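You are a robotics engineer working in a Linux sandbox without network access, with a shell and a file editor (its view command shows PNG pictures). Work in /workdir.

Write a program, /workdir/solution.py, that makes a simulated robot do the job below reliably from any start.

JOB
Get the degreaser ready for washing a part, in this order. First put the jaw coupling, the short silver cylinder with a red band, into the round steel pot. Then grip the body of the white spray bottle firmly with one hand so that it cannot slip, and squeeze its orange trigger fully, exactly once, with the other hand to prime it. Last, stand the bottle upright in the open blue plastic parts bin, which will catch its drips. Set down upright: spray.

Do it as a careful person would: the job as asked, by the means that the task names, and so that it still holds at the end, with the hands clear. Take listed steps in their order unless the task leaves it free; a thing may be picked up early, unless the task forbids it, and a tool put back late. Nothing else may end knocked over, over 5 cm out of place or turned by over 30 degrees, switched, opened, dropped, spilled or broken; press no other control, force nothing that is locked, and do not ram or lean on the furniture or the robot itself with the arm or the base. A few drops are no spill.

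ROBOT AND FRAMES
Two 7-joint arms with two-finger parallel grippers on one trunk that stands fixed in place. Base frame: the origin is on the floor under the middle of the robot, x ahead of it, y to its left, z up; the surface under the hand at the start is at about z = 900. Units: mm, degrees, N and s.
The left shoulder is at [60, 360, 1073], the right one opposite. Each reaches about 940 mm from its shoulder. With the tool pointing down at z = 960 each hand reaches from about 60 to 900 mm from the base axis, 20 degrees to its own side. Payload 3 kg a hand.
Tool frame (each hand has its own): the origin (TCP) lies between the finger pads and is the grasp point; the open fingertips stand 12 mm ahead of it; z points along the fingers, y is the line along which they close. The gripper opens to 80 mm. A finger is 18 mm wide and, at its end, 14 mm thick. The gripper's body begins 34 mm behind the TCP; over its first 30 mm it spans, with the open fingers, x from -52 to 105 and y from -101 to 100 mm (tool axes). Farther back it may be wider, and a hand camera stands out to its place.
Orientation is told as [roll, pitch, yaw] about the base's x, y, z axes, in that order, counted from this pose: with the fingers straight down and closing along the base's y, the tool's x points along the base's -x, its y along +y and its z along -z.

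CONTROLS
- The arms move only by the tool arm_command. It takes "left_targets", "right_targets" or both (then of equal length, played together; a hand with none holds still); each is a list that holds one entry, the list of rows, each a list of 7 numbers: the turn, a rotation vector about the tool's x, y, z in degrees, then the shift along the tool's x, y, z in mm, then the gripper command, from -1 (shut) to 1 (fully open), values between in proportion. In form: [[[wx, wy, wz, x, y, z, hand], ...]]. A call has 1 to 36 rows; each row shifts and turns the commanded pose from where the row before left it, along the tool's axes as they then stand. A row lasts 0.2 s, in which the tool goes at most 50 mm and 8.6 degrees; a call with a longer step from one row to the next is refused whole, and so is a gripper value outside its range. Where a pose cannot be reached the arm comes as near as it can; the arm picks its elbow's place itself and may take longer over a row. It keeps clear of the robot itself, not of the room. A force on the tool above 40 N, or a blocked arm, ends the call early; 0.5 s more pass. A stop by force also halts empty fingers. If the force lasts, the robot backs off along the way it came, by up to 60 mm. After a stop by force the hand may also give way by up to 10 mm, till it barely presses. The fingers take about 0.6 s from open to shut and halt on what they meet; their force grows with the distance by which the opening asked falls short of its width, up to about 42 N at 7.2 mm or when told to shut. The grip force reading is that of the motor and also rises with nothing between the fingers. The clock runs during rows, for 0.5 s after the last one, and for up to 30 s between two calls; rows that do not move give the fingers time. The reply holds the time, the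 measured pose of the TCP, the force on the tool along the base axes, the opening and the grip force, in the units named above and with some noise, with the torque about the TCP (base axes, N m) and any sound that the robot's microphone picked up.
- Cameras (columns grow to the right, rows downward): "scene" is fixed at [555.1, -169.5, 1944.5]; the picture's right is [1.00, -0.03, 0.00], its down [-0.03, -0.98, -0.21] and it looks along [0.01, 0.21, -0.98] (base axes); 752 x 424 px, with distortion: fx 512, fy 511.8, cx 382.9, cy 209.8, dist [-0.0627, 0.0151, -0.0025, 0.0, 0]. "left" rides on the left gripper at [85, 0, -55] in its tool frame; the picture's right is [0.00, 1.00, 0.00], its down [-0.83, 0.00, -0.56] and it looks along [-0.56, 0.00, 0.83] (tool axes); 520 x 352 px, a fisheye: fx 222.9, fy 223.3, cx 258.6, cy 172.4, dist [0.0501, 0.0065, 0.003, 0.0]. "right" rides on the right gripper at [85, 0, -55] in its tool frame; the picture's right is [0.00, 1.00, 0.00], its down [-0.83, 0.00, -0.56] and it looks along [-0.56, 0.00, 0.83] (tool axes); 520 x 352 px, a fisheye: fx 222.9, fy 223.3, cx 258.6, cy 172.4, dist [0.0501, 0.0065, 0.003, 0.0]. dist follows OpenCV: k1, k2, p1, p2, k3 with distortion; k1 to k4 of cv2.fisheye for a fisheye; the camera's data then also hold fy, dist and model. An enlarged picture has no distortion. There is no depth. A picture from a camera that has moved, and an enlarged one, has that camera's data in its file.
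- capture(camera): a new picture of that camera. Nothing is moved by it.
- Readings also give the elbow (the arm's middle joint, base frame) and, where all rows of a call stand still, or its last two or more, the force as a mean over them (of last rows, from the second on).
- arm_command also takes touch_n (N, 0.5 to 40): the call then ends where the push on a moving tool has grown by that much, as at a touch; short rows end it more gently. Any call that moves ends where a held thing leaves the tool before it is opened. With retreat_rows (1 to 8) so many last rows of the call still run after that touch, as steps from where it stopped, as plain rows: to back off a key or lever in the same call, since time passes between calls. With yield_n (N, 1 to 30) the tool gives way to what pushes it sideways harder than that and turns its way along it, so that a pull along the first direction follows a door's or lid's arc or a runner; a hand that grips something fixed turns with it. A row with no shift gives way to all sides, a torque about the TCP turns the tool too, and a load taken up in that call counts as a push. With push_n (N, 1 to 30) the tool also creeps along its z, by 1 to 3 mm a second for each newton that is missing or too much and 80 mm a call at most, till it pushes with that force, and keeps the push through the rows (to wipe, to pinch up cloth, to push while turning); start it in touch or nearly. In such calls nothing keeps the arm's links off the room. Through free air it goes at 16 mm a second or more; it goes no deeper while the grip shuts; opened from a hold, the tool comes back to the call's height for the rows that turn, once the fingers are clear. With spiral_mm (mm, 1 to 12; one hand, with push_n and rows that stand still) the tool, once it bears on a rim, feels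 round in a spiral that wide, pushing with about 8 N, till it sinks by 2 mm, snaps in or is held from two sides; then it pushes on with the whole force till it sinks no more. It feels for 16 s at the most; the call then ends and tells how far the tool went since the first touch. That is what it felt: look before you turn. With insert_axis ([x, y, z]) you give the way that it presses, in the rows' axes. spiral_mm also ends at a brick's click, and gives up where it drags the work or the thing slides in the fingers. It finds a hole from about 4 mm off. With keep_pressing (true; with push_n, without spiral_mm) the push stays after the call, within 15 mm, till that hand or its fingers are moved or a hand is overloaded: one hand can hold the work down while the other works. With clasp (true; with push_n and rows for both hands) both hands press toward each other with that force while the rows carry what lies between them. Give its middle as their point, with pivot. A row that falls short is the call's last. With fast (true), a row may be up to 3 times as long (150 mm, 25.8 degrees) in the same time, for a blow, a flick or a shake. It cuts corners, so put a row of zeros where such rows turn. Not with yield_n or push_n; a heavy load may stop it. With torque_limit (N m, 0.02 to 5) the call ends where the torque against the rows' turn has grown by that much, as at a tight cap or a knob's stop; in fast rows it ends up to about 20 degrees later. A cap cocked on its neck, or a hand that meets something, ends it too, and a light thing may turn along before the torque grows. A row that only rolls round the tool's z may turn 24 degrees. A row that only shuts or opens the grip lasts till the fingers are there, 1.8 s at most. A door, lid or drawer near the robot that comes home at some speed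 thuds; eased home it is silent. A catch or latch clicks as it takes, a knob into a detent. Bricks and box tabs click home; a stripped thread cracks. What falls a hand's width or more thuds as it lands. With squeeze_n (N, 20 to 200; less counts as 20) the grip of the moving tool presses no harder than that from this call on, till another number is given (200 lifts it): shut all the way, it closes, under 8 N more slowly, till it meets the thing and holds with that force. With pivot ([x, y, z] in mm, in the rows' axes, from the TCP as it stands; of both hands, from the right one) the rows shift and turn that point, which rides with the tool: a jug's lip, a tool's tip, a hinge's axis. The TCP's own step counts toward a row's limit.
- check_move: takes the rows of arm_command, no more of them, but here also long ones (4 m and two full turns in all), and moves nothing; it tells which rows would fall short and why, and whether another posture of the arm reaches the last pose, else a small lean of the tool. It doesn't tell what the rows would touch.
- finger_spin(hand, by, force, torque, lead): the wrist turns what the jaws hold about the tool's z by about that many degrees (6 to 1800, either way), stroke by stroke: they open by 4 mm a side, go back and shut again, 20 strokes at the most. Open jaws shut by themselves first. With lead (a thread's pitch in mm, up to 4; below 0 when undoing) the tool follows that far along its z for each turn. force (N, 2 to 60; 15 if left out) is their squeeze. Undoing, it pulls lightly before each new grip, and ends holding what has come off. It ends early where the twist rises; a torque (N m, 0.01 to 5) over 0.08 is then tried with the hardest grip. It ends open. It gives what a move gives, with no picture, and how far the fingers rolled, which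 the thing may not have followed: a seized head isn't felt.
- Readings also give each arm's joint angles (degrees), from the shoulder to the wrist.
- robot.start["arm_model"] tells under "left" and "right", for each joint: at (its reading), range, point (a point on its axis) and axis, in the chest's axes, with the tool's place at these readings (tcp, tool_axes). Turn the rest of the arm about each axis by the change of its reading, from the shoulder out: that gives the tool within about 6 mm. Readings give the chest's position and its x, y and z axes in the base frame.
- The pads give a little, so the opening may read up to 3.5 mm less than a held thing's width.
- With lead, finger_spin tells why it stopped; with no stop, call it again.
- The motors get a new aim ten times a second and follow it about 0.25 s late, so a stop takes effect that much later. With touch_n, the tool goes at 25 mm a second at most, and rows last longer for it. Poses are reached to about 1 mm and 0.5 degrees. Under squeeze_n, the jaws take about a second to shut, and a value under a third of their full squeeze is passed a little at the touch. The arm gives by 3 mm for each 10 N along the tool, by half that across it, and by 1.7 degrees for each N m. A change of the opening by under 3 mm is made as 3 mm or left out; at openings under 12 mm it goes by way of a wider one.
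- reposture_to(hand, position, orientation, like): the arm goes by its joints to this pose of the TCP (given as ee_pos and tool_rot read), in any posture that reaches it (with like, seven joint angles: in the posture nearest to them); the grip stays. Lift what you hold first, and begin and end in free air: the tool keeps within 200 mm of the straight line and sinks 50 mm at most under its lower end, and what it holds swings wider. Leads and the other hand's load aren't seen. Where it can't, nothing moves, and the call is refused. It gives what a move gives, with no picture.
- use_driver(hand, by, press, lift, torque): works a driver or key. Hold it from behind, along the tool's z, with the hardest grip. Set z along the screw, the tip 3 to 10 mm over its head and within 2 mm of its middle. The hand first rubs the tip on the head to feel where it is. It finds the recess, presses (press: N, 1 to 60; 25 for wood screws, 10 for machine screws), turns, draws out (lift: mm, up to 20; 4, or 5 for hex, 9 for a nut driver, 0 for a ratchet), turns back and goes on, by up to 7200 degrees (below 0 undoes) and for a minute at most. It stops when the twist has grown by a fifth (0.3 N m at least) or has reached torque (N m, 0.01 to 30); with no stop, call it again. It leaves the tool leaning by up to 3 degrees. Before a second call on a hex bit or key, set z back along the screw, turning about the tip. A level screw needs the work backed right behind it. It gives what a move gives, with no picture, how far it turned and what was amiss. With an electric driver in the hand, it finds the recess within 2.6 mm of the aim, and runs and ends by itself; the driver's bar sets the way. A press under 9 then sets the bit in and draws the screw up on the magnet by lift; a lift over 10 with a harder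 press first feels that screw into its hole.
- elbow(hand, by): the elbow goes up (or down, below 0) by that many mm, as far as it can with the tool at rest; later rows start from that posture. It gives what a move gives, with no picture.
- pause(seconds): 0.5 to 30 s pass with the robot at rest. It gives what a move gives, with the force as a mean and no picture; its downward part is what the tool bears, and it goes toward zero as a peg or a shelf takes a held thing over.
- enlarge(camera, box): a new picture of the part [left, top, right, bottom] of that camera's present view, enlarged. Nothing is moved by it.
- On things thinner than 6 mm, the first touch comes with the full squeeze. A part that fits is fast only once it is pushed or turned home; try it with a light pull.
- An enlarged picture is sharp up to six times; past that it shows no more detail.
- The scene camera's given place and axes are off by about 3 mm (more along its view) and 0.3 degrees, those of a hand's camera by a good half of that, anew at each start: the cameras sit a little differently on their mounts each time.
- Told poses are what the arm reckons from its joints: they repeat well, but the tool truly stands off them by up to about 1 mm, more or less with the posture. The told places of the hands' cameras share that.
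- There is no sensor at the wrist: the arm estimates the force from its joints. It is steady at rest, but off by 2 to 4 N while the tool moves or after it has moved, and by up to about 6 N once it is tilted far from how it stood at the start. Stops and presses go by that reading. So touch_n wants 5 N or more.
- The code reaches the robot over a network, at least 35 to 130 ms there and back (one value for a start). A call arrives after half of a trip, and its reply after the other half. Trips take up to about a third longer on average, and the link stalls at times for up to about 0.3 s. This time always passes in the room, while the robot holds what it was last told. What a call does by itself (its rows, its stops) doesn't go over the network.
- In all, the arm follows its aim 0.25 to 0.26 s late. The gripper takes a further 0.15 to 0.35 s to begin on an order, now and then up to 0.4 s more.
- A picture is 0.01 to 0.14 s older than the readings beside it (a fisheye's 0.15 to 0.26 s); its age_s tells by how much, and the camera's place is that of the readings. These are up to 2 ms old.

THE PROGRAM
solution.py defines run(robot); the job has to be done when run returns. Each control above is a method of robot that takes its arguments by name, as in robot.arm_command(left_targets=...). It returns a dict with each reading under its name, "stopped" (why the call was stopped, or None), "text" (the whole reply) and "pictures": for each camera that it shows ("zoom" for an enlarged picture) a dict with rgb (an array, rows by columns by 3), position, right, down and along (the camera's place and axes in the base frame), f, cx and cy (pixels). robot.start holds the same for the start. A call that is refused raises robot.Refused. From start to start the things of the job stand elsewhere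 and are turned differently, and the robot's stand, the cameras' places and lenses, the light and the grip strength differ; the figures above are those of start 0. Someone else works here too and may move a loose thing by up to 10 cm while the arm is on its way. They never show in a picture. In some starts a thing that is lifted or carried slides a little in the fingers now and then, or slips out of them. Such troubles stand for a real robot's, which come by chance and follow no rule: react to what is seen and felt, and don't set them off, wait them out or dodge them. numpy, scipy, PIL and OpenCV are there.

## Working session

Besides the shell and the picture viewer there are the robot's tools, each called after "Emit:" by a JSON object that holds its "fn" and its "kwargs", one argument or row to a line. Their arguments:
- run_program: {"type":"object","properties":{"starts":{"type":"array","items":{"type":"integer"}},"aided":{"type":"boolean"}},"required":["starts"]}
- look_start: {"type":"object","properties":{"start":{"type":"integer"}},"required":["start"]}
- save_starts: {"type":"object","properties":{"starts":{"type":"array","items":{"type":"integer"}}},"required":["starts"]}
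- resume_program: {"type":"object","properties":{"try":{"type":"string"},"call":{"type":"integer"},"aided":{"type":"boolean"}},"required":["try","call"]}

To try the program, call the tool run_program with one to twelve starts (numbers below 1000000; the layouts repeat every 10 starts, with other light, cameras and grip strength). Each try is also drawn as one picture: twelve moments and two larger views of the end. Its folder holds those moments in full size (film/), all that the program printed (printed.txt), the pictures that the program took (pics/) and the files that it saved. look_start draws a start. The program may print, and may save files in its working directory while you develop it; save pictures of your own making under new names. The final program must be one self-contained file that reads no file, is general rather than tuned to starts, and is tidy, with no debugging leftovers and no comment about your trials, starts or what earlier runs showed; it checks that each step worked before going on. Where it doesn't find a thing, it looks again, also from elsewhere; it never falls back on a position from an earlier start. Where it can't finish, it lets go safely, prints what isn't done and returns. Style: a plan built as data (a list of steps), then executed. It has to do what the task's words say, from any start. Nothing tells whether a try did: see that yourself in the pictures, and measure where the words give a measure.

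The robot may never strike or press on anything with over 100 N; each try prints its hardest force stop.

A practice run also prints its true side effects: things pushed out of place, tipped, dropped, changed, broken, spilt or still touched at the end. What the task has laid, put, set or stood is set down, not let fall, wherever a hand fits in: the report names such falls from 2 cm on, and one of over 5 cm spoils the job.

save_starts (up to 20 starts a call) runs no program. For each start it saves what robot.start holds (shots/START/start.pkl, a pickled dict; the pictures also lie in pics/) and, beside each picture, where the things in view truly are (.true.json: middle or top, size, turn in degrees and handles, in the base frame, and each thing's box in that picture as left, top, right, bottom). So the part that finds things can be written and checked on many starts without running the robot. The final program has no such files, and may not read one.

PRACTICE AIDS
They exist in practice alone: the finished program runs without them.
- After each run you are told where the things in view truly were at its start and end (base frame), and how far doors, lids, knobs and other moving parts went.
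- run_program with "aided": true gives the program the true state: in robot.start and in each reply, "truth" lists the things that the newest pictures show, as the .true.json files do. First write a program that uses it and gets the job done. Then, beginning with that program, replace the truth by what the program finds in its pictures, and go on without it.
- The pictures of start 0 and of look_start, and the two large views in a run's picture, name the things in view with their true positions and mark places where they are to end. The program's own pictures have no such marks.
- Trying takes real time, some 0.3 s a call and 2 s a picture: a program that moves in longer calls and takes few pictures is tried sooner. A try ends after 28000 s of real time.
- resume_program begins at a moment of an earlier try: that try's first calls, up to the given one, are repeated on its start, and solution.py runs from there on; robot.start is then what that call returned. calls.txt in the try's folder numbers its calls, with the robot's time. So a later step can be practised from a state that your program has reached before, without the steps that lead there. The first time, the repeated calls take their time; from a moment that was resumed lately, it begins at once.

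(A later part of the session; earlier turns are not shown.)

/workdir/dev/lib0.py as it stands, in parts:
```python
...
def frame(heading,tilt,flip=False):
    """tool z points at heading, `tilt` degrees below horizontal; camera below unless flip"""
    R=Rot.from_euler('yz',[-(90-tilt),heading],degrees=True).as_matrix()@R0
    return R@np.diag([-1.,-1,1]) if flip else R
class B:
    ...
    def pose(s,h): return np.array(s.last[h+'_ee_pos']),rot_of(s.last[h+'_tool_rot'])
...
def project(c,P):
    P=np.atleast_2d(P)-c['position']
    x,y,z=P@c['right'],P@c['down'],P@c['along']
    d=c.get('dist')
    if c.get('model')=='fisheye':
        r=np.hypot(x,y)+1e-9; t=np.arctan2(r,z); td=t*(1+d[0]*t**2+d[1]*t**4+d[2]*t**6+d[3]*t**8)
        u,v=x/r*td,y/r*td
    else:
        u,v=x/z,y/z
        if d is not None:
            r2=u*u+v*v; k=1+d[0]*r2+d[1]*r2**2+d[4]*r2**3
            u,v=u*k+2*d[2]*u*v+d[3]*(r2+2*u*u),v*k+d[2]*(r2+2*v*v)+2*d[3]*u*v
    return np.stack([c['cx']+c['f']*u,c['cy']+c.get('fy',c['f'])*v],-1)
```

View /workdir/runs/005_start9/film.png

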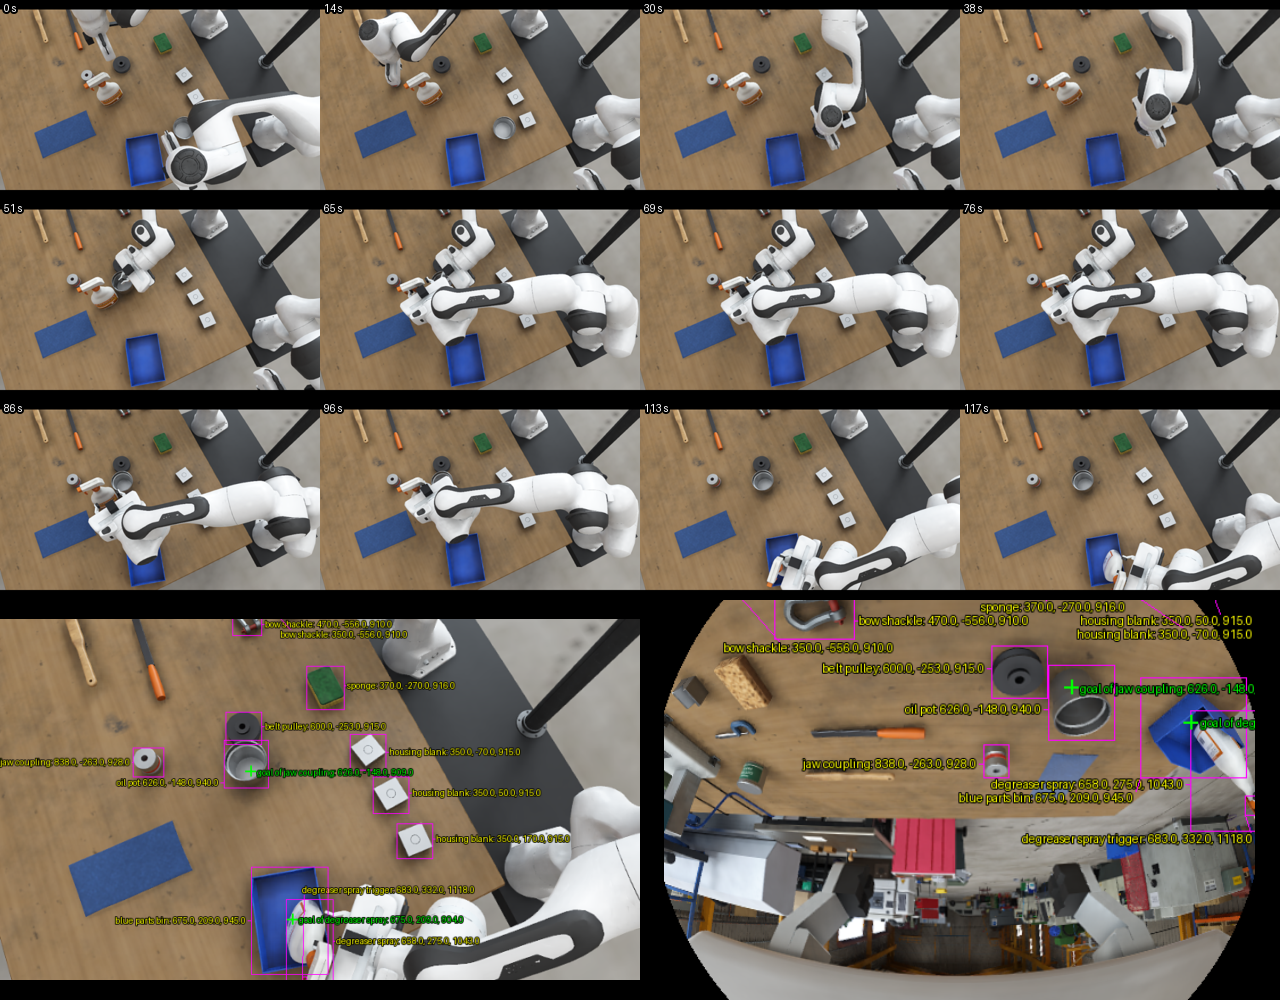

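```bash
cd /workdir; cat > dev/col.py <<'E'
import sys; sys.path.insert(0,'dev')
from rect import *
import json
def T(i):
    T={}
    for c in ['scene','left','right']:
        for t in json.load(open(f'shots/{i}/pics/000_{c}.true.json'))['things']: T.setdefault(t['name'],t)
    return T
def samp(cam,P):
    uv=project(cam,P).astype(np.float32)
    return cv2.remap(cam['rgb'],uv[None,:,0],uv[None,:,1],cv2.INTER_LINEAR)[0].astype(float)
ch=lambda c:np.array([np.log((c[...,0]+4)/(c[...,1]+4)),np.log((c[...,1]+4)/(c[...,2]+4))]).T
for i in range(20):
    d=pickle.load(open(f'shots/{i}/start.pkl','rb')); t=T(i)
    for cn in (['scene','right'] if i<8 else ['scene']):
        cam=d['pictures'][cn]
        G=np.array([[x,y,900] for x in range(450,900,10) for y in range(-400,340,10)],float)
        c=samp(cam,G); k=ch(c); m=(k[:,0]>0.05)&(k[:,1]>0.15)&(c[:,0]>40)
        w=np.median(c[m],0); kw=ch(w)
        sd=np.percentile(k[m],[5,95],axis=0)-kw
        cp=np.array(t['jaw coupling']['centre'])+[0,0,28]; a=np.linspace(0,6.2,12)
        top=np.median(samp(cam,cp+16*np.c_[np.cos(a),np.sin(a),0*a]),0)
        bn=np.array(t['blue parts bin'].get('top',t['blue parts bin'].get('centre'))); bl=np.median(samp(cam,bn+30*np.c_[np.cos(a),np.sin(a),0*a]),0)
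        b=t['degreaser spray']; y=np.radians(b['yaw']); U=-np.array([np.cos(y),np.sin(y),0]); o=np.array([*b['centre'][:2],900])
        hd=np.median(samp(cam,o+np.outer(np.linspace(-15,25,9),U)+[0,0,266]),0); nz=samp(cam,o+48*U+[0,0,262])[0]
        f=lambda c:f'{c.round().astype(int)} {np.round(ch(c)-kw,2)}'
        print(i,cn[0],'wood',w.astype(int),kw.round(2),sd.round(2).ravel(),'| cpl',f(top),'| bin',np.round(ch(bl)-kw,2),'| head',f(hd),'| noz',np.round(ch(nz)-kw,2))
E
python3 dev/col.py
```

```text
0 s wood [118 104  79] [0.12 0.26] [-0.02 -0.05  0.02  0.02] | cpl [161 176 187] [-0.21 -0.32] | bin [-0.7  -1.03] | head [180 196 202] [-0.21 -0.29] | noz [0.36 0.45]
0 r wood [133 109  81] [0.19 0.28] [-0.03 -0.05  0.04  0.06] | cpl [193 201 208] [-0.23 -0.32] | bin [-0.97 -1.14] | head [215 219 218] [-0.21 -0.28] | noz [0.43 0.67]
1 s wood [154 124  91] [0.21 0.3 ] [-0.05 -0.08  0.06  0.09] | cpl [172 170 166] [-0.2  -0.28] | bin [-0.63 -0.95] | head [213 207 196] [-0.18 -0.24] | noz [0.31 0.48]
1 r wood [124 100  69] [0.21 0.35] [-0.02 -0.06  0.03  0.02] | cpl [182 184 186] [-0.22 -0.36] | bin [-0.8  -1.13] | head [197 196 190] [-0.2  -0.32] | noz [-0.14 -0.31]
2 s wood [133 104  73] [0.24 0.34] [-0.02 -0.05  0.03  0.04] | cpl [169 165 162] [-0.21 -0.32] | bin [-0.62 -0.99] | head [218 213 205] [-0.22 -0.3 ] | noz [0.29 0.34]
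2 r wood [153 120  83] [0.24 0.35] [-0.03 -0.08  0.04  0.05] | cpl [188 182 178] [-0.21 -0.33] | bin [-0.8  -1.14] | head [206 200 199] [-0.21 -0.35] | noz [-0.2  -0.34]
3 s wood [143 114  83] [0.22 0.3 ] [-0.02 -0.04  0.02  0.03] | cpl [206 206 211] [-0.22 -0.33] | bin [-0.67 -1.05] | head [216 214 213] [-0.21 -0.3 ] | noz [0.32 0.4 ]
3 r wood [156 122  87] [0.24 0.33] [-0.03 -0.05  0.02  0.05] | cpl [218 216 216] [-0.23 -0.33] | bin [-0.85 -1.11] | head [193 190 190] [-0.22 -0.33] | noz [-0.24 -0.35]
4 s wood [143 116  85] [0.2 0.3] [-0.03 -0.05  0.02  0.03] | cpl [192 196 200] [-0.22 -0.32] | bin [-0.67 -0.99] | head [220 221 219] [-0.21 -0.29] | noz [0.29 0.23]
4 r wood [136 110  76] [0.21 0.35] [-0.03 -0.07  0.03  0.03] | cpl [190 195 196] [-0.23 -0.36] | bin [-0.92 -1.15] | head [210 211 207] [-0.21 -0.34] | noz [-0.26 -0.36]
5 s wood [146 119  88] [0.2  0.29] [-0.03 -0.06  0.04  0.05] | cpl [210 214 219] [-0.22 -0.31] | bin [-0.53 -0.92] | head [221 220 214] [-0.19 -0.26] | noz [0.37 0.37]
5 r wood [128 103  72] [0.21 0.34] [-0.03 -0.06  0.02  0.02] | cpl [162 164 166] [-0.22 -0.35] | bin [-0.91 -1.14] | head [177 177 172] [-0.21 -0.31] | noz [-0.19 -0.31]
6 s wood [144 115  87] [0.22 0.27] [-0.02 -0.03  0.02  0.04] | cpl [208 208 216] [-0.22 -0.31] | bin [-0.65 -1.03] | head [231 229 230] [-0.21 -0.27] | noz [0.35 0.48]
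6 r wood [136 110  82] [0.21 0.28] [-0.02 -0.04  0.03  0.05] | cpl [201 203 208] [-0.22 -0.3 ] | bin [-0.81 -1.09] | head [153 161 168] [-0.26 -0.32] | noz [-0.24 -0.33]
7 s wood [120 103  85] [0.15 0.18] [-0.02 -0.03  0.02  0.03] | cpl [166 180 206] [-0.23 -0.31] | bin [-0.62 -1.01] | head [168 179 199] [-0.21 -0.29] | noz [0.4  0.53]
7 r wood [121  99  73] [0.19 0.29] [-0.03 -0.05  0.1   0.04] | cpl [168 174 185] [-0.23 -0.35] | bin [-0.82 -1.1 ] | head [202 208 214] [-0.22 -0.32] | noz [0.39 0.56]
8 s wood [143 122  95] [0.15 0.24] [-0.04 -0.07  0.06  0.09] | cpl [200 210 217] [-0.2  -0.28] | bin [-0.61 -0.93] | head [216 223 225] [-0.19 -0.25] | noz [0.58 0.7 ]
9 s wood [140 120  91] [0.15 0.27] [-0.02 -0.05  0.03  0.03] | cpl [180 192 202] [-0.21 -0.32] | bin [-0.67 -0.98] | head [197 206 210] [-0.19 -0.29] | noz [0.37 0.39]
10 s wood [132 109  85] [0.19 0.24] [-0.03 -0.06  0.04  0.05] | cpl [190 196 208] [-0.22 -0.3 ] | bin [-0.69 -0.99] | head [200 204 210] [-0.2  -0.27] | noz [0.32 0.49]
11 s wood [151 125  95] [0.18 0.26] [-0.03 -0.04  0.02  0.04] | cpl [198 204 212] [-0.22 -0.3 ] | bin [-0.62 -0.96] | head [218 222 223] [-0.2  -0.27] | noz [0.28 0.27]
12 s wood [144 115  83] [0.22 0.31] [-0.02 -0.05  0.03  0.04] | cpl [190 190 192] [-0.22 -0.32] | bin [-0.59 -0.98] | head [227 227 223] [-0.22 -0.3 ] | noz [0.35 0.56]
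13 s wood [131 107  78] [0.2 0.3] [-0.03 -0.04  0.02  0.04] | cpl [173 179 184] [-0.23 -0.33] | bin [-0.7  -1.06] | head [208 211 211] [-0.21 -0.3 ] | noz [0.34 0.45]
14 s wood [104  82  57] [0.23 0.34] [-0.03 -0.07  0.02  0.04] | cpl [138 138 136] [-0.23 -0.33] | bin [-0.65 -1.04] | head [172 170 164] [-0.22 -0.31] | noz [0.34 0.31]
15 s wood [131  98  69] [0.28 0.33] [-0.02 -0.06  0.03  0.03] | cpl [176 165 164] [-0.22 -0.33] | bin [-0.58 -0.99] | head [212 197 188] [-0.21 -0.29] | noz [0.21 0.1 ]
16 s wood [113  98  76] [0.14 0.24] [-0.03 -0.07  0.07  0.09] | cpl [142 152 160] [-0.2 -0.3] | bin [-0.84 -1.13] | head [143 149 151] [-0.18 -0.26] | noz [0.38 0.5 ]
17 s wood [148 115  84] [0.24 0.3 ] [-0.03 -0.06  0.05  0.07] | cpl [154 142 132] [-0.16 -0.23] | bin [-0.56 -0.93] | head [224 215 206] [-0.2  -0.26] | noz [-0.2  -0.26]
18 s wood [131 109  82] [0.18 0.27] [-0.02 -0.05  0.03  0.03] | cpl [186 193 200] [-0.21 -0.31] | bin [-0.67 -1.03] | head [213 216 218] [-0.19 -0.28] | noz [0.37 0.45]
19 s wood [137 107  80] [0.24 0.28] [-0.04 -0.08  0.09  0.08] | cpl [148 143 149] [-0.21 -0.32] | bin [-0.56 -0.92] | head [201 192 186] [-0.19 -0.25] | noz [0.4  0.38]
```

```bash
cd /workdir; mkdir -p src; cat > src/00_head.py <<'E'
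"""Get the degreaser ready for washing a part.

The jaw coupling goes into the steel pot; one hand grips the spray bottle's body while the other
squeezes its trigger once; then the bottle is stood in the blue bin.

Units are mm, degrees and N, in the robot's base frame.
A hand pose is (x, y, z, heading, tilt): the fingers point along `heading`, `tilt` below level,
close along a level line, and the hand's camera hangs on the lower side.
A thing's place is (x, y, z of its foot, yaw); the bottle's yaw is the way its nozzle points.
"""
from collections import namedtuple

import cv2
import numpy as np
from scipy.spatial.transform import Rotation

# --------------------------------------------------------------------------------------------
# The bench and the things on it
# --------------------------------------------------------------------------------------------

TABLE_Z = 900.0
BENCH_X, BENCH_Y = (300.0, 1060.0), (-720.0, 560.0)  # the part of the bench that is searched

COUPLING_RADIUS, COUPLING_HEIGHT = 26.0, 56.0
POT_RADIUS, POT_HEIGHT = 48.5, 80.0
BIN_HALF_LENGTH, BIN_HALF_WIDTH, BIN_HEIGHT = 100.0, 70.0, 90.0
FLOOR = 4.0  # thickness of the pot's and the bin's floor


def unit(angle):
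    """Level unit vectors at the given angles."""
    a = np.radians(angle)
    return np.stack([np.cos(a), np.sin(a), np.zeros_like(a)], -1)


def wrap(angle):
    return (angle + 180.0) % 360.0 - 180.0


def apart(a, b):
    """Level distance between places."""
    return np.linalg.norm(np.asarray(a)[..., :2] - np.asarray(b)[..., :2], axis=-1)


def placed(points, place):
    """Points given in a thing's own frame, in the base frame."""
    return points @ np.array([unit(place[3]), unit(place[3] + 90.0), [0, 0, 1]]) + place[:3]


def tool_axes(heading, tilt):
    """The tool's x, y and z axes as matrix columns."""
    t = np.radians(tilt)[..., None]
    ahead, up = unit(heading), np.array([0.0, 0.0, 1.0])
    return np.stack([-ahead * np.sin(t) - up * np.cos(t), unit(heading + 90.0),
                     ahead * np.cos(t) - up * np.sin(t)], -1)


def poses(xyz, heading, tilt):
    """Hand poses from positions and angles that broadcast against each other."""
    xyz = np.asarray(xyz, float)
    return np.stack(np.broadcast_arrays(xyz[..., 0], xyz[..., 1], xyz[..., 2], heading, tilt), -1)


def raised(pose, by):
    return pose + np.array([0.0, 0.0, by, 0.0, 0.0])


def backed(pose, by):
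    """The pose drawn back along its fingers."""
    xyz = pose[..., :3] - by * tool_axes(pose[..., 3], pose[..., 4])[..., 2]
    return poses(xyz, pose[..., 3], pose[..., 4])


E
cat > src/10_vision.py <<'E'
# --------------------------------------------------------------------------------------------
# Seeing
# --------------------------------------------------------------------------------------------

def ramp(value, zero, one):
    return np.clip((value - zero) / (one - zero), 0.0, 1.0)


def plane_grid(x_range, y_range, z, step):
    """Points of a level plane, as an array of rows (y) by columns (x) by 3."""
    x, y = np.meshgrid(np.arange(*x_range, step), np.arange(*y_range, step))
    return np.stack([x, y, np.full_like(x, z, dtype=float)], -1)


class View:
    """A picture with its camera. Colours are judged against the colour of the bench's wood."""

    def __init__(self, picture, wood=None):
        self.picture = picture
        self.position = np.asarray(picture["position"], float)
        self.axes = np.array([picture["right"], picture["down"], picture["along"]], float)
        self.rgb = picture["rgb"].astype(np.float32) + 4.0
        self.wood = self._wood_colour() if wood is None else wood

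    def _wood_colour(self):
        rgb = self.colours(plane_grid(BENCH_X, BENCH_Y, TABLE_Z, 10.0)).reshape(-1, 3)
        red, green, blue = rgb.T
        woody = ((red > 1.05 * green) & (red < 1.5 * green) & (green > 1.12 * blue)
                 & (green < 1.7 * blue) & (red > 45))
        return np.median(rgb[woody], 0) if woody.sum() > 50 else np.array([140.0, 114.0, 85.0])

    def project(self, points):
        """Pixel columns and rows of points; what lies behind the camera lands outside."""
        pic = self.picture
        x, y, z = np.moveaxis((points - self.position) @ self.axes.T, -1, 0)
        k = pic.get("dist")
        if pic.get("model") == "fisheye":
            r = np.hypot(x, y) + 1e-9
            t = np.arctan2(r, z)
            bent = t * np.polyval([k[3], k[2], k[1], k[0], 1.0], t * t) / r
            u, v, seen = x * bent, y * bent, t < 1.1
        else:
            u, v = x / np.maximum(z, 1.0), y / np.maximum(z, 1.0)
            r2 = u * u + v * v
            seen = (z > 1.0) & (r2 < 4.0)
            if k is not None:
                gain = np.polyval([k[4], k[1], k[0], 1.0], r2)
                u, v = (u * gain + 2 * k[2] * u * v + k[3] * (r2 + 2 * u * u),
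                        v * gain + 2 * k[3] * u * v + k[2] * (r2 + 2 * v * v))
        pixels = np.stack([pic["cx"] + pic["f"] * u, pic["cy"] + pic.get("fy", pic["f"]) * v], -1)
        return np.where(seen[..., None], pixels, -100.0)

    def colours(self, grid):
        """The picture's colour at each point of a grid; zero where it isn't in the picture."""
        pixels = self.project(grid).astype(np.float32)
        return cv2.remap(self.rgb, pixels, None, cv2.INTER_LINEAR, borderValue=0)

    def tones(self, grid):
        """How much each point of a grid looks like each colour (0 to 1), and its log brightness."""
        rgb = self.colours(grid)
        seen = (rgb.min(-1) > 3.0).astype(np.float32)
        red, green, blue = np.moveaxis(np.log(np.maximum(rgb, 1.0) / self.wood), -1, 0)
        warmth = red - blue
        redness = red - green - 0.7 * (green - blue)
        plain = seen * ramp(abs(redness), 0.3, 0.15)
        grey = plain * ramp(warmth, -0.14, -0.36) * ramp(warmth, -1.1, -0.85)
        tones = {
            "seen": seen,
            "light": green * seen,
            "wood": seen * ramp(abs(warmth), 0.28, 0.16) * ramp(abs(redness), 0.14, 0.08)
                    * ramp(green, -1.3, -1.0),
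            "grey": grey,
            "white": grey * ramp(green, -0.6, -0.2),
            "orange": seen * ramp(warmth, 0.15, 0.5) * ramp(redness, 0.9, 0.6)
                      * ramp(redness, -0.35, -0.2),
            "red": seen * ramp(redness, 0.35, 0.7) * ramp(warmth, -0.1, 0.2),
            "blue": seen * ramp(green - blue, -0.76, -0.92) * ramp(warmth, -1.0, -1.3),
        }
        tones["label"] = np.minimum(tones["grey"] + tones["orange"] + tones["red"], 1.0)
        return {name: tone.astype(np.float32) for name, tone in tones.items()}


def ring_mean(image, step, inner, outer):
    """The mean of a level map over a ring round each of its cells."""
    reach = int(outer / step) + 1
    r = np.hypot(*np.mgrid[-reach:reach + 1, -reach:reach + 1]) * step
    kernel = ramp(r, outer + step / 2, outer - step / 2)
    if inner > 0:
        kernel *= ramp(r, inner - step / 2, inner + step / 2)
    return cv2.filter2D(image, -1, kernel / kernel.sum(), borderType=cv2.BORDER_CONSTANT)


def peaks(score, grid, count, spacing):
    """The best few points of a score map, each with its score."""
    score, found = score.copy(), []
    for _ in range(count):
        best = np.unravel_index(np.argmax(score), score.shape)
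        found.append((float(score[best]), grid[best]))
        score[apart(grid, grid[best]) < spacing] = -1.0
    return found


def search_grid(near, radius, z, step):
    """A level grid round a place, or over the whole bench."""
    if near is None:
        return plane_grid(BENCH_X, BENCH_Y, z, step)
    return plane_grid((near[0] - radius, near[0] + radius), (near[1] - radius, near[1] + radius),
                      z, step)


class RoundThing:
    """A thing that is found by the rings that its round top shows."""

    def __init__(self, radius, height, likeness):
        self.radius, self.height, self.likeness = radius, height, likeness
        self.outline = np.array([[*(radius * unit(a))[:2], z]
                                 for a in range(0, 360, 30) for z in (0, height)])

    def find(self, view, near=None, radius=0.0, step=2.0):
        """The best match in the view as (score, place)."""
        foot = TABLE_Z if near is None else near[2]
        grid = search_grid(near, radius + 1.4 * self.radius, foot + self.height, step)
        tones = view.tones(grid)
        score = self.likeness(lambda tone, inner, outer: ring_mean(tones[tone], step, inner, outer))
        if near is not None:
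            score[apart(grid, near) > radius] = 0.0
        best, point = peaks(score, grid, 1, step)[0]
        return best, np.array([point[0], point[1], foot, 0.0])


def coupling_likeness(ring):
    """A bright disc with a dark bore, and the red band beside or under it."""
    bore = np.tanh(ring("light", 8.5, 12) - ring("light", 3, 7.5))
    edge = np.maximum(ring("light", 21, 24.5) - ring("light", 25.5, 29), 0.0)
    return ring("white", 10, 23) * np.maximum(bore, 0.0) ** 0.5 * (0.5 + 0.5 * np.tanh(3 * edge))


def pot_likeness(ring):
    """A grey disc with a thin bright rim."""
    edge = np.maximum(ring("grey", 43, 48) - ring("grey", 49.5, 55), 0.0)
    rim = ring("light", 46.2, 48.2) - (ring("light", 42.5, 45.2) + ring("light", 49.2, 52)) / 2
    return ring("grey", 0, 43) ** 2 * edge ** 0.5 * (0.3 + 0.7 * np.tanh(5 * np.maximum(rim, 0.0)))


class SolidThing:
    """A thing that is found by laying the outlines of its convex parts over the picture."""

    WEIGHTS = {"orange": 3.0, "white": 1.0, "label": 0.5, "blue": 1.0}

    def __init__(self, parts, hint, judged_by):
        self.parts = [(tone, np.array(points, float)) for tone, points in parts]
        self.outline = np.vstack([points for _, points in self.parts])
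        self.splits = np.cumsum([len(points) for _, points in self.parts])[:-1]
        self.tones = sorted({tone for tone, _ in parts})
        self.hint, self.judged_by = hint, judged_by

    def find(self, view, near=None, radius=0.0):
        """The best match in the view, turned any way, as (score, place)."""
        foot = TABLE_Z if near is None else near[2]
        grid = search_grid(near, radius + 70.0, foot, 4.0)
        hint = self.hint(lambda tone, z, inner, outer:
                         ring_mean(view.tones(grid + [0, 0, z])[tone], 4.0, inner, outer))
        if near is not None:
            hint[apart(grid, near) > radius] = 0.0
        matches = [(0.0, np.array([0.0, 0.0, foot, 0.0]))]
        for score, point in peaks(hint, grid, 3, 70.0):
            if score > 0.05:
                overlay = Overlay(self, view, np.append(point, 0.0), 100, blur=1.2)
                turned = sorted((np.append(point, yaw) for yaw in range(-180, 180, 15)),
                                key=overlay.gain, reverse=True)
                place = max((overlay.climb(start, (12, 12, 0, 10), 2) for start in turned[:5]),
                            key=overlay.gain)
                matches.append(self.refine(view, place))
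        return max(matches, key=lambda match: match[0])

    def refine(self, view, place, steps=(4, 4, 0, 4)):
        """The best match near a place, as (score, place); a step of 0 holds that number."""
        overlay = Overlay(self, view, place, 400, blur=1.0)
        place = overlay.climb(place, steps, 5)
        place[3] = wrap(place[3])
        return overlay.agreement(place), place


class Overlay:
    """A distortion-free cut of a view round a thing, on which the thing's model is drawn."""

    def __init__(self, thing, view, place, size, blur):
        self.thing, self.eye, self.size = thing, view.position, size
        rays = placed(thing.outline, place) - self.eye
        rays /= np.linalg.norm(rays, axis=1, keepdims=True)
        along = rays.max(0) + rays.min(0)
        along /= np.linalg.norm(along)
        right = view.axes[0] - along * (view.axes[0] @ along)
        right /= np.linalg.norm(right)
        self.axes = np.array([right, np.cross(along, right), along])
        local = rays @ self.axes.T
        self.f = size / 2 / min(1.3 * abs(local[:, :2] / local[:, 2:]).max(), 1.5)
        cut = plane_grid((0, size), (0, size), self.f, 1.0) - [size / 2, size / 2, 0]
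        tones = view.tones(self.eye + cut @ self.axes)
        self.seen = tones["seen"]
        self.maps = {tone: cv2.GaussianBlur(tones[tone], (0, 0), blur) for tone in thing.tones}
        self.gains = {tone: thing.WEIGHTS[tone] * (2 * self.maps[tone] - 1) * self.seen
                      for tone in thing.tones}

    def masks(self, place):
        """Where each of the thing's colours shows if it stands at the place."""
        thing = self.thing
        local = (placed(thing.outline, place) - self.eye) @ self.axes.T
        pixels = 16 * (self.f * local[:, :2] / np.maximum(local[:, 2:], 1.0) + self.size / 2)
        pixels = np.split(pixels.round().astype(np.int32), thing.splits)
        eye = (self.eye - place[:3]) @ np.array([unit(place[3]), unit(place[3] + 90), [0, 0, 1]]).T
        depth = [np.linalg.norm(eye - np.clip(eye, p.min(0), p.max(0))) for _, p in thing.parts]
        drawn = np.zeros((self.size, self.size), np.uint8)
        for i in np.argsort(depth)[::-1]:
            number = 1 + thing.tones.index(thing.parts[i][0])
            cv2.fillConvexPoly(drawn, cv2.convexHull(pixels[i]), number, shift=4)
        return {tone: (drawn == 1 + i).view(np.uint8) for i, tone in enumerate(thing.tones)}

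    def gain(self, place):
        return sum(cv2.mean(self.gains[tone], mask)[0] * cv2.countNonZero(mask)
                   for tone, mask in self.masks(place).items())

    def agreement(self, place):
        """The share of the telling parts that shows their colour; 0 if most are out of view."""
        masks = self.masks(place)
        shares = []
        for tone in self.thing.judged_by:
            seen = cv2.mean(self.seen, masks[tone])[0]
            shares.append(cv2.mean(self.maps[tone], masks[tone])[0] / seen if seen > 0.5 else 0.0)
        return min(shares)

    def climb(self, place, steps, halvings):
        """Move the place uphill in ever smaller steps."""
        moves = [move for move in np.diag(np.array(steps, float)) if move.any()]
        moves += [a + sign * b for i, a in enumerate(moves) for b in moves[:i] for sign in (1, -1)]
        place, best = np.array(place, float), self.gain(place)
        for level in range(halvings):
            for _ in range(8):
                before = best
                for move in moves:
                    for trial in (place + move / 2 ** level, place - move / 2 ** level):
                        gain = self.gain(trial)
                        if gain > best:
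                            place, best = trial, gain
                if best == before:
                    break
        return place


def lofted(*sections):
    """Points on level sections (z, half length, half width, squareness)."""
    c, s = unit(np.arange(0.0, 360.0, 15.0))[:, :2].T
    return np.vstack([np.column_stack([a * np.sign(c) * abs(c) ** (2 / n),
                                       b * np.sign(s) * abs(s) ** (2 / n), np.full(len(c), z)])
                      for z, a, b, n in sections])


def slab(half_width, *profile):
    """Points of a side profile (u, z) drawn out to both sides."""
    return [(u, v, z) for u, z in profile for v in (-half_width, half_width)]


BOTTLE_PARTS = [
    ("label", lofted((0, 48, 26, 2.8), (6, 52, 29, 2.8), (95, 52, 29, 2.8))),
    ("white", lofted((95, 52, 29, 2.8), (108, 50, 27.5, 2.7), (120, 45, 24.5, 2.6),
                     (132, 39, 21.3, 2.5))),
    ("white", lofted((132, 39, 21.3, 2.5), (160, 25, 19.5, 2.2), (181, 14.5, 14.3, 2))),
    ("white", lofted((181, 14, 14, 2), (209, 14, 14, 2))),
    ("orange", lofted((209, 16.5, 16.5, 2), (227, 16.5, 16.5, 2))),
    ("orange", lofted((227, 11, 11, 2), (239, 11, 11, 2))),
    ("white", slab(11.5, (-35, 239), (10, 239), (41, 246), (43.5, 249), (43.5, 268), (41, 270),
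                   (-19, 267), (-27, 264), (-33, 256))),
    ("white", slab(11.5, (-35, 246), (-39.5, 231), (-33, 225.5), (-17, 238))),
    ("orange", slab(8, (44, 251.5), (57.5, 251.5), (57.5, 267), (44, 267))),
    ("orange", slab(6.5, (31, 244), (40, 246), (47, 221), (39, 221))),
    ("orange", slab(6.5, (39, 221), (47, 221), (44.5, 201), (38.5, 201))),
]
BIN_PARTS = [("blue", slab(BIN_HALF_WIDTH, (-BIN_HALF_LENGTH, 0), (-BIN_HALF_LENGTH, BIN_HEIGHT),
                           (60, BIN_HEIGHT), (BIN_HALF_LENGTH, 42), (BIN_HALF_LENGTH, 0)))]


def bottle_hint(ring):
    """White at the head and the shoulder, with orange near the collar."""
    return (ring("white", 262, 0, 10) * ring("white", 130, 0, 18)
            * ramp(ring("orange", 235, 0, 60), 0.0, 0.04) * (1.1 - ring("white", 262, 35, 60)))


def bin_hint(ring):
    return ring("blue", 45, 0, 100)


THINGS = {
    "coupling": RoundThing(COUPLING_RADIUS, COUPLING_HEIGHT, coupling_likeness),
    "pot": RoundThing(POT_RADIUS, POT_HEIGHT, pot_likeness),
    "bottle": SolidThing(BOTTLE_PARTS, bottle_hint, ("orange", "white")),
    "bin": SolidThing(BIN_PARTS, bin_hint, ("blue",)),
}


E
cat > dev/util.py <<'E'
import json,pickle,glob,os,sys,time
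import numpy as np, cv2
def load(*parts):
    g={}
    src=''.join(open(p).read() for p in sorted(glob.glob('/workdir/src/*.py')) if not parts or os.path.basename(p)[:2] in parts)
    open('/tmp/cat_src.py','w').write(src)
    exec(compile(src,'/tmp/cat_src.py','exec'),g); return g
NAMES={'jaw coupling':'coupling','oil pot':'pot','degreaser spray':'bottle','blue parts bin':'bin'}
def places(things):
    out={}
    for t in things:
        n=NAMES.get(t['name'])
        if not n: continue
        c=t.get('centre',t.get('top')); z=t['foot_top_z'][0] if 'foot_top_z' in t else 900.
        p=np.array([c[0],c[1],z,t['yaw']],float)
        if n=='bottle':
            p[3]=(p[3]+360)%360-180; p[:2]-=3.0*np.array([np.cos(np.radians(p[3])),np.sin(np.radians(p[3]))])
        if n=='bin': p[3]=(p[3]-90+180)%360-180
        out[n]=p
    return out
def shot(i):
    d=pickle.load(open(f'/workdir/shots/{i}/start.pkl','rb')); T=[]
    for c in ['scene','left','right']: T+=json.load(open(f'/workdir/shots/{i}/pics/000_{c}.true.json'))['things']
    return d,places(T)
E
cat > dev/t_coarse.py <<'E'
import sys; sys.path.insert(0,'dev')
from util import *
g=load('00','10'); globals().update(g)
cams=sys.argv[1].split(','); ids=range(int(sys.argv[2]),int(sys.argv[3]))
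for i in ids:
    d,T=shot(i)
    for c in cams:
        v=View(d['pictures'][c]); s=f'{i:2d} {c[0]} '; t0=time.time()
        for n,th in THINGS.items():
            sc,p=th.find(v); e=p-T[n]
            s+=f'| {n} {sc:.2f} {e[0]:5.0f}{e[1]:5.0f}'+(f'{wrap(e[3]):5.0f} ' if n in('bottle','bin') else ' ')
        print(s,f'{time.time()-t0:.1f}s')
E
python3 dev/t_coarse.py scene 0 20
```

```text
 0 s | coupling 0.90    -3   -1 | pot 0.66     0    1 | bottle 0.78     1    0   -1 | bin 0.93     2    3   -1  1.0s
 1 s | coupling 0.70     2   10 | pot 0.87     2    6 | bottle 0.85     3    6    1 | bin 0.91    -2   -1 -176  1.2s
 2 s | coupling 0.94    -5    0 | pot 0.83    -3   -4 | bottle 0.87    -6   -0    0 | bin 0.93    -4   -1   -2  1.2s
 3 s | coupling 0.87     4    1 | pot 0.59     7    0 | bottle 0.74     3    1    0 | bin 0.92     6    3   -2  0.7s
 4 s | coupling 0.90     3    4 | pot 0.69     3    1 | bottle 0.09     3    6  179 | bin 0.93     1    3    1  0.9s
 5 s | coupling 0.85    -1    1 | pot 0.75    -2   -1 | bottle 0.85    -1   -1    0 | bin 0.94    -2    2    1  0.9s
 6 s | coupling 0.93    -3    3 | pot 0.73    -3    2 | bottle 0.83    -2    2    0 | bin 0.95    -4    5    0  1.0s
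 7 s | coupling 0.91     1    4 | pot 0.85     1    4 | bottle 0.80     0    3   -0 | bin 0.96     2    9    0  1.2s
 8 s | coupling 0.81    -7   -5 | pot 0.83    -7   -5 | bottle 0.84    -6   -7    0 | bin 0.93    -6   -4    0  1.1s
 9 s | coupling 0.76     2   -3 | pot 0.51     1   -3 | bottle 0.79     3   -1    0 | bin 0.95     0   -2    1  1.3s
10 s | coupling 0.89     7   -1 | pot 0.83    10   -5 | bottle 0.63     6   -5   -2 | bin 0.66    19   26  -30  1.2s
11 s | coupling 0.88     4    0 | pot 0.79     2    0 | bottle 0.80     4   -0    0 | bin 0.92    -2   -2  179  0.9s
12 s | coupling 0.89     1    4 | pot 0.68     1    2 | bottle 0.81     1    4    0 | bin 0.93     0   -1    1  0.9s
13 s | coupling 0.89     0    5 | pot 0.57    -1    4 | bottle 0.74    -1    5    1 | bin 0.96     0   12  178  0.9s
14 s | coupling 0.83     1    6 | pot 0.78     3    5 | bottle 0.87     3    4   -1 | bin 0.96     5    4    1  0.9s
15 s | coupling 0.92     5   -1 | pot 0.83     4   -3 | bottle 0.82     5   -2    1 | bin 0.96     7   -5 -179  1.2s
16 s | coupling 0.89     5    5 | pot 0.82     7    4 | bottle 0.89     4    2    0 | bin 0.95     3    1    1  1.1s
17 s | coupling 0.79     9  -12 | pot 0.81     9  -10 | bottle 0.79     7  -14   -1 | bin 0.87     5   -7   -2  1.3s
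18 s | coupling 0.91     1   -5 | pot 0.82    -1   -5 | bottle 0.84     2   -4    0 | bin 0.96     3   -4    0  1.0s
19 s | coupling 0.70     4    3 | pot 0.76     3    3 | bottle 0.87     4   -0   -0 | bin 0.93     2    2   -2  1.2s
```

```bash
cd /workdir; python3 dev/t_coarse.py left,right 0 10; cat > dev/show.py <<'E'
import sys; sys.path.insert(0,'dev')
from util import *
g=load('00','10'); globals().update(g)
def show(view,name,place,size=400):
    th=THINGS[name]
    o=Overlay(th,view,place,size,1.0)
    cut=plane_grid((0,size),(0,size),o.f,1.0)-[size/2,size/2,0]
    P=o.eye+cut@o.axes
    rgb=view.colours(P).clip(0,255).astype(np.uint8).copy(); t=view.tones(P)
    m=np.zeros_like(rgb,dtype=float)
    for k,c in dict(wood=(90,70,30),grey=(90,90,90),white=(165,165,165),orange=(255,128,0),red=(255,0,0),blue=(0,0,255)).items(): m+=t[k][...,None]*np.array(c)
    m=m.clip(0,255).astype(np.uint8)
    for k,mask in o.masks(place).items():
        cs,_=cv2.findContours(mask.copy(),cv2.RETR_LIST,cv2.CHAIN_APPROX_NONE); cv2.drawContours(rgb,cs,-1,(0,255,0),1)
    return np.vstack([rgb,m])
if __name__=='__main__':
    ims=[]
    for i,n in((4,'bottle'),(10,'bottle'),(10,'bin'),(14,'bin')):
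        d,T=shot(i); v=View(d['pictures']['scene']); sc,p=THINGS[n].refine(v,T[n]); print(sc,p-T[n]); ims.append(show(v,n,p))
    cv2.imwrite('/tmp/v.png',np.hstack(ims)[...,::-1])
E
python3 dev/show.py
```

```text
 0 l | coupling 0.43    -3    1 | pot 0.85     0   -1 | bottle 0.69    -4   -0   93 | bin 0.97     0   -1   -0  1.2s
 0 r | coupling 0.71    -1   -3 | pot 0.71     0   -3 | bottle 0.68     1   -3  -74 | bin 0.95     2    1   -1  1.2s
 1 l | coupling 0.55    -2    2 | pot 0.91     0   -2 | bottle 0.58    -1   -3   -6 | bin 0.92     2   -5   -1  1.1s
 1 r | coupling 0.74    -2    2 | pot 0.61    -2   -2 | bottle 0.66    -1   -1    2 | bin 0.89    -2    1    3  1.2s
 2 l | coupling 0.66    -3    2 | pot 0.88     1   -2 | bottle 0.82     1    1    0 | bin 0.95     2   -4    0  1.1s
 2 r | coupling 0.71    -5   -2 | pot 0.22   255 -828 | bottle 0.64    -8   -4   -2 | bin 0.93    -0   -1   -3  1.2s
 3 l | coupling 0.54    -6    9 | pot 0.95    -1    2 | bottle 0.00  -802  -96 -172 | bin 0.94     0   -0    3  1.0s
 3 r | coupling 0.67    -2   -1 | pot 0.73     1   -4 | bottle 0.00  -802  -96 -172 | bin 0.86   -13   37  144  1.2s
 4 l | coupling 0.46    -1   -2 | pot 0.72     1   -3 | bottle 0.86     2   -4   -1 | bin 0.93     4   -4   -1  1.1s
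 4 r | coupling 0.81     1    0 | pot 0.80     1   -1 | bottle 0.31    21   -4  -59 | bin 0.94     2    0   -2  1.1s
 5 l | coupling 0.50    -3    7 | pot 0.75    -2    3 | bottle 0.73    -4    8   -3 | bin 0.93     2   -2    0  1.1s
 5 r | coupling 0.79    -1   -3 | pot 0.60    -2   -1 | bottle 0.60    -0   -2    3 | bin 0.93     1    2    2  0.9s
 6 l | coupling 0.38    -5    5 | pot 0.86    -1    2 | bottle 0.51    -3   -1   -8 | bin 0.98     0  -18 -178  1.1s
 6 r | coupling 0.69    -3   -1 | pot 0.74    -1   -2 | bottle 0.00  -718 -122   -3 | bin 0.90    -0    1   -2  0.7s
 7 l | coupling 0.51    -3    2 | pot 0.75    -1    2 | bottle 0.58    -1    2   -2 | bin 0.91     0    0   -2  1.2s
 7 r | coupling 0.56     1    0 | pot 0.26     1    0 | bottle 0.81     2    0    2 | bin 0.83    -1    9    4  1.2s
 8 l | coupling 0.66    -1   -1 | pot 0.74    -1   -1 | bottle 0.49     4   -4    4 | bin 0.96     5   -1    2  1.2s
 8 r | coupling 0.64    -1   -1 | pot 0.60    -1   -1 | bottle 0.71    -1    0    0 | bin 0.70   -14   42  -92  0.9s
 9 l | coupling 0.22  -268  417 | pot 0.74    -1    1 | bottle 0.80    -0    1    2 | bin 0.95    -0   -1    1  1.2s
 9 r | coupling 0.82     0    1 | pot 0.22   277  199 | bottle 0.37     1    3    6 | bin 0.97     1    4    1  0.8s
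0.6046375985068327 [ 3.75  4.25  0.   -0.75]
0.6332602358091711 [  5.5   -4.25   0.   358.25]
0.6497508710874051 [ 4.75 -5.    0.   -2.5 ]
0.9560962219848788 [4.75 3.5  0.   1.  ]
```

View /tmp/v.png

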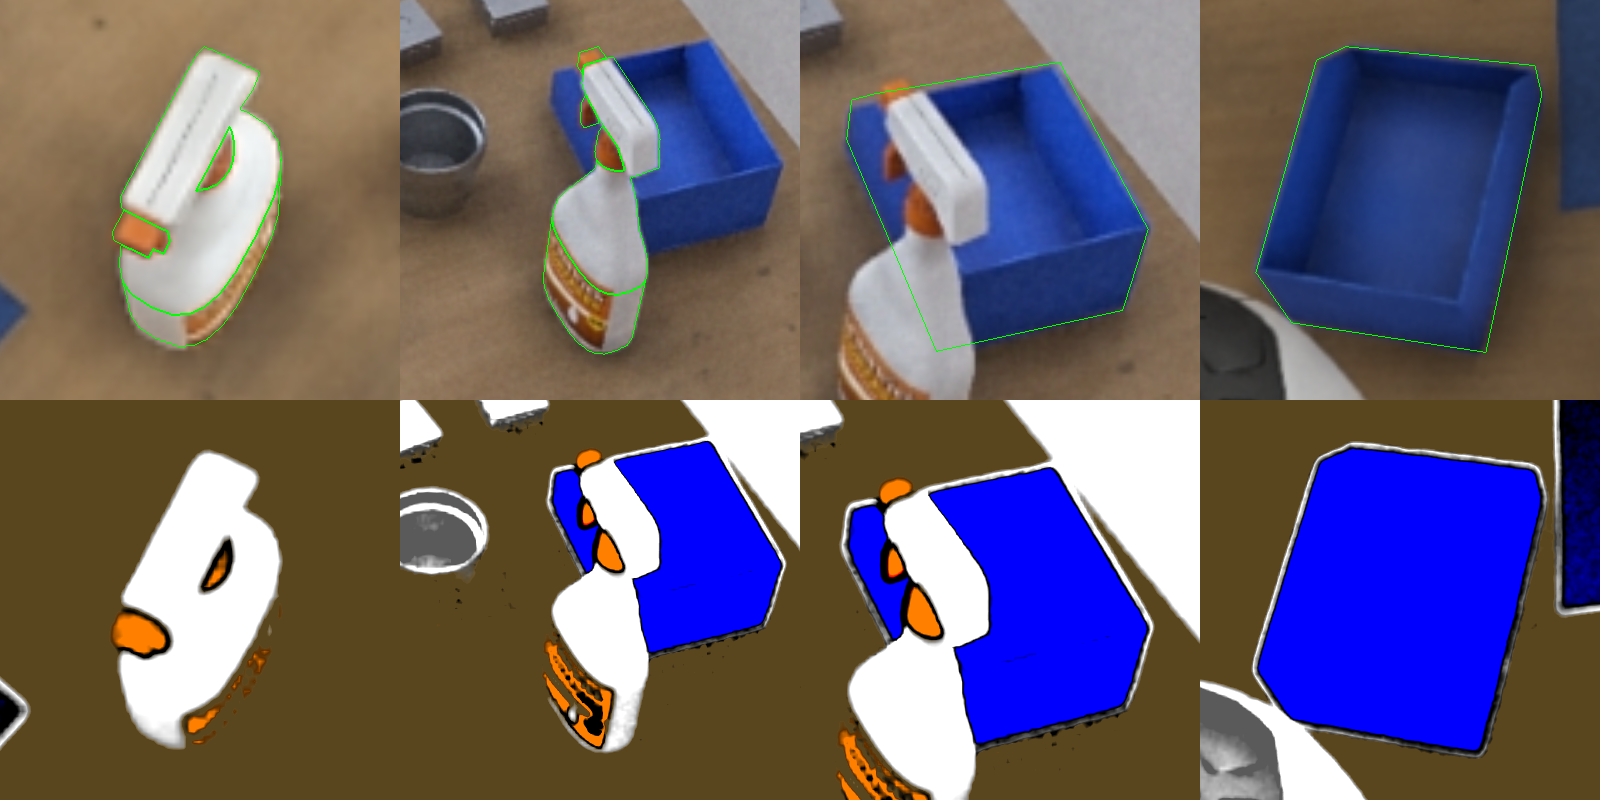

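```bash
cd /workdir; cat > dev/grips.py <<'E'
import sys; sys.path.insert(0,'dev')
from util import *
g=load('00','10'); globals().update(g)
from scipy.spatial import ConvexHull
rng=np.random.default_rng(0)
def surf(p,n):
    h=ConvexHull(p); T=p[h.simplices]; A=np.linalg.norm(np.cross(T[:,1]-T[:,0],T[:,2]-T[:,0]),axis=1)
    i=rng.choice(len(T),n,p=A/A.sum()); w=rng.dirichlet([.6]*3,n); return np.vstack([(T[i]*w[...,None]).sum(1),p])
B=[surf(np.array(p,float),1500) for _,p in BOTTLE_PARTS]; lab=np.concatenate([[i]*len(b) for i,b in enumerate(B)]); B=np.vstack(B)
nm=['body','sh1','sh2','neck','collar','stem','head','tail','nozzle','trigU','trigL']
def boxd(P,lo,hi):
    lo=np.array(lo,float);hi=np.array(hi,float); q=np.maximum(lo-P,P-hi); return np.linalg.norm(np.maximum(q,0),axis=1)+np.minimum(q.max(1),0)
def gaps(pose,w,back=(0,)):
    R=tool_axes(pose[3],pose[4]); out={}
    for b in back:
        P=(B-pose[:3])@R+[0,0,b]; Pa=P.copy(); Pa[:,1]=abs(Pa[:,1])
        parts={'palm':boxd(P,(-20,-101,-50),(20,101,-34)),'body':boxd(P,(-31,-101,-112),(31,101,-50)),'box':boxd(P,(-53,-17,-83),(-30,17,-46)),'cam':np.linalg.norm(P-[91,0,-67],axis=1)-22,
           'pad':boxd(Pa,(-9,w/2,-6),(9,w/2+14,12)),'fing':np.minimum(boxd(Pa,(-10,w/2+9,-15),(10,w/2+20,-6)),boxd(Pa,(-10.5,w/2+12,-34),(10.5,w/2+26,-15)))}
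        for k,d in parts.items():
            i=d.argmin()
            if k not in out or d[i]<out[k][0]: out[k]=(d[i],nm[lab[i]])
    return ' '.join(f'{k} {v[0]:.0f}({v[1]})' for k,v in out.items())
def P(u,z,h,t,short=3): return backed(poses([u,0,z],h,t),short)
bk=range(0,80,8)
for t in (10,20):
  for a in (-25,-15,0,15,30,45,60):
    print('neck t',t,'a',a,'| in:',gaps(P(0,183,90-a,t),58,bk),'\n                 | up:',gaps(P(0,191,90-a,t),40))
for t in (10,15,20): print('trig',t,gaps(P(15.5,207,90,t),80,bk))
for t in (25,30,35):
  for z,u in((80,-30),(90,-27),(100,-24),(110,-20)): print('body',t,z,u,gaps(P(u,z,0,t,0),80,bk))
E
python3 dev/grips.py
```

```text
neck t 10 a -25 | in: palm 8(trigL) body 21(trigU) box 17(head) cam 30(sh1) pad 4(trigL) fing 3(trigL) 
                 | up: palm 7(trigL) body 22(trigU) box 17(head) cam 31(sh1) pad 5(trigL) fing -5(trigL)
neck t 10 a -15 | in: palm 15(trigL) body 28(trigU) box 22(head) cam 32(sh1) pad 6(trigL) fing 4(trigL) 
                 | up: palm 15(trigL) body 29(trigU) box 22(head) cam 33(sh1) pad 4(trigL) fing -3(trigL)
neck t 10 a 0 | in: palm 16(collar) body 30(collar) box 25(collar) cam 35(sh1) pad 8(trigL) fing 7(trigL) 
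                 | up: palm 17(collar) body 31(collar) box 26(collar) cam 36(sh1) pad 4(trigL) fing 1(trigL)
neck t 10 a 15 | in: palm 16(collar) body 27(tail) box 22(head) cam 33(sh1) pad 9(trigL) fing 13(trigL) 
                 | up: palm 16(tail) body 25(tail) box 22(head) cam 33(sh1) pad 4(trigL) fing 11(trigL)
neck t 10 a 30 | in: palm 16(collar) body 19(tail) box 14(tail) cam 27(sh1) pad 10(sh2) fing 20(sh2) 
                 | up: palm 11(tail) body 17(tail) box 14(head) cam 29(sh1) pad 5(trigL) fing 15(collar)
neck t 10 a 45 | in: palm 16(tail) body 14(tail) box 6(tail) cam 21(sh1) pad 11(sh2) fing 20(sh2) 
                 | up: palm 9(tail) body 11(tail) box 7(tail) cam 22(sh1) pad 5(sh2) fing 15(collar)
neck t 10 a 60 | in: palm 16(tail) body 11(tail) box 1(tail) cam 16(sh1) pad 11(sh2) fing 21(sh2) 
                 | up: palm 8(tail) body 7(tail) box 3(tail) cam 17(sh1) pad 6(sh2) fing 15(collar)
neck t 20 a -25 | in: palm 3(trigL) body 14(trigU) box 7(head) cam 43(sh1) pad -1(trigL) fing -1(trigL) 
                 | up: palm 2(trigU) body 14(head) box 7(head) cam 46(sh1) pad 5(sh2) fing -7(trigL)
neck t 20 a -15 | in: palm 10(trigL) body 21(trigU) box 11(head) cam 46(sh1) pad 2(trigL) fing 0(trigL) 
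                 | up: palm 10(trigU) body 19(head) box 11(head) cam 48(sh1) pad 4(trigL) fing -4(trigL)
neck t 20 a 0 | in: palm 11(collar) body 23(collar) box 16(head) cam 49(sh1) pad 6(trigL) fing 5(trigL) 
                 | up: palm 11(collar) body 25(collar) box 16(head) cam 51(sh1) pad 5(trigL) fing -1(trigL)
neck t 20 a 15 | in: palm 11(collar) body 18(tail) box 11(head) cam 46(sh1) pad 9(trigL) fing 10(trigL) 
                 | up: palm 9(tail) body 18(tail) box 11(head) cam 48(sh1) pad 5(trigL) fing 9(trigL)
neck t 20 a 30 | in: palm 11(tail) body 10(tail) box 4(head) cam 41(sh1) pad 10(sh2) fing 20(trigL) 
                 | up: palm 3(tail) body 10(tail) box 4(head) cam 44(sh1) pad 5(sh2) fing 14(collar)
neck t 20 a 45 | in: palm 9(tail) body 3(tail) box -2(head) cam 35(sh1) pad 10(sh2) fing 21(sh2) 
                 | up: palm 2(tail) body 5(tail) box -2(head) cam 38(sh1) pad 5(sh2) fing 14(collar)
neck t 20 a 60 | in: palm 8(tail) body 0(tail) box -6(tail) cam 30(sh1) pad 11(sh2) fing 22(sh2) 
                 | up: palm 1(tail) body 1(tail) box -5(head) cam 33(sh1) pad 5(sh2) fing 14(collar)
trig 10 palm 17(collar) body 33(collar) box 28(head) cam 39(sh1) pad 7(tail) fing 6(tail)
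trig 15 palm 16(collar) body 32(head) box 22(head) cam 47(sh1) pad 6(tail) fing 5(tail)
trig 20 palm 15(collar) body 28(head) box 17(head) cam 55(sh2) pad 4(tail) fing 3(tail)
body 25 80 -30 palm 4(sh1) body 20(sh1) box 16(sh1) cam 55(body) pad 12(body) fing 22(body)
body 25 90 -27 palm 5(sh1) body 21(sh1) box 17(sh1) cam 52(body) pad 12(body) fing 22(sh1)
body 25 100 -24 palm 7(sh1) body 23(sh1) box 19(sh2) cam 49(body) pad 11(body) fing 23(body)
body 25 110 -20 palm 7(sh1) body 23(sh1) box 20(sh2) cam 45(body) pad 12(body) fing 23(sh1)
body 30 80 -30 palm 2(sh1) body 17(sh1) box 11(sh2) cam 60(body) pad 12(body) fing 22(body)
body 30 90 -27 palm 3(sh1) body 19(sh2) box 13(sh2) cam 57(body) pad 11(body) fing 22(sh1)
body 30 100 -24 palm 5(sh1) body 20(sh2) box 15(sh2) cam 54(body) pad 11(body) fing 23(body)
body 30 110 -20 palm 6(sh2) body 21(sh2) box 16(sh2) cam 50(body) pad 12(body) fing 23(sh1)
body 35 80 -30 palm 1(sh1) body 14(sh1) box 7(sh2) cam 63(body) pad 12(body) fing 22(body)
body 35 90 -27 palm 2(sh1) body 15(sh2) box 9(sh2) cam 60(body) pad 12(body) fing 22(sh1)
body 35 100 -24 palm 3(sh2) body 17(sh2) box 10(sh2) cam 57(body) pad 11(body) fing 23(body)
body 35 110 -20 palm 4(sh2) body 18(sh2) box 11(sh2) cam 53(body) pad 12(body) fing 23(sh1)
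```

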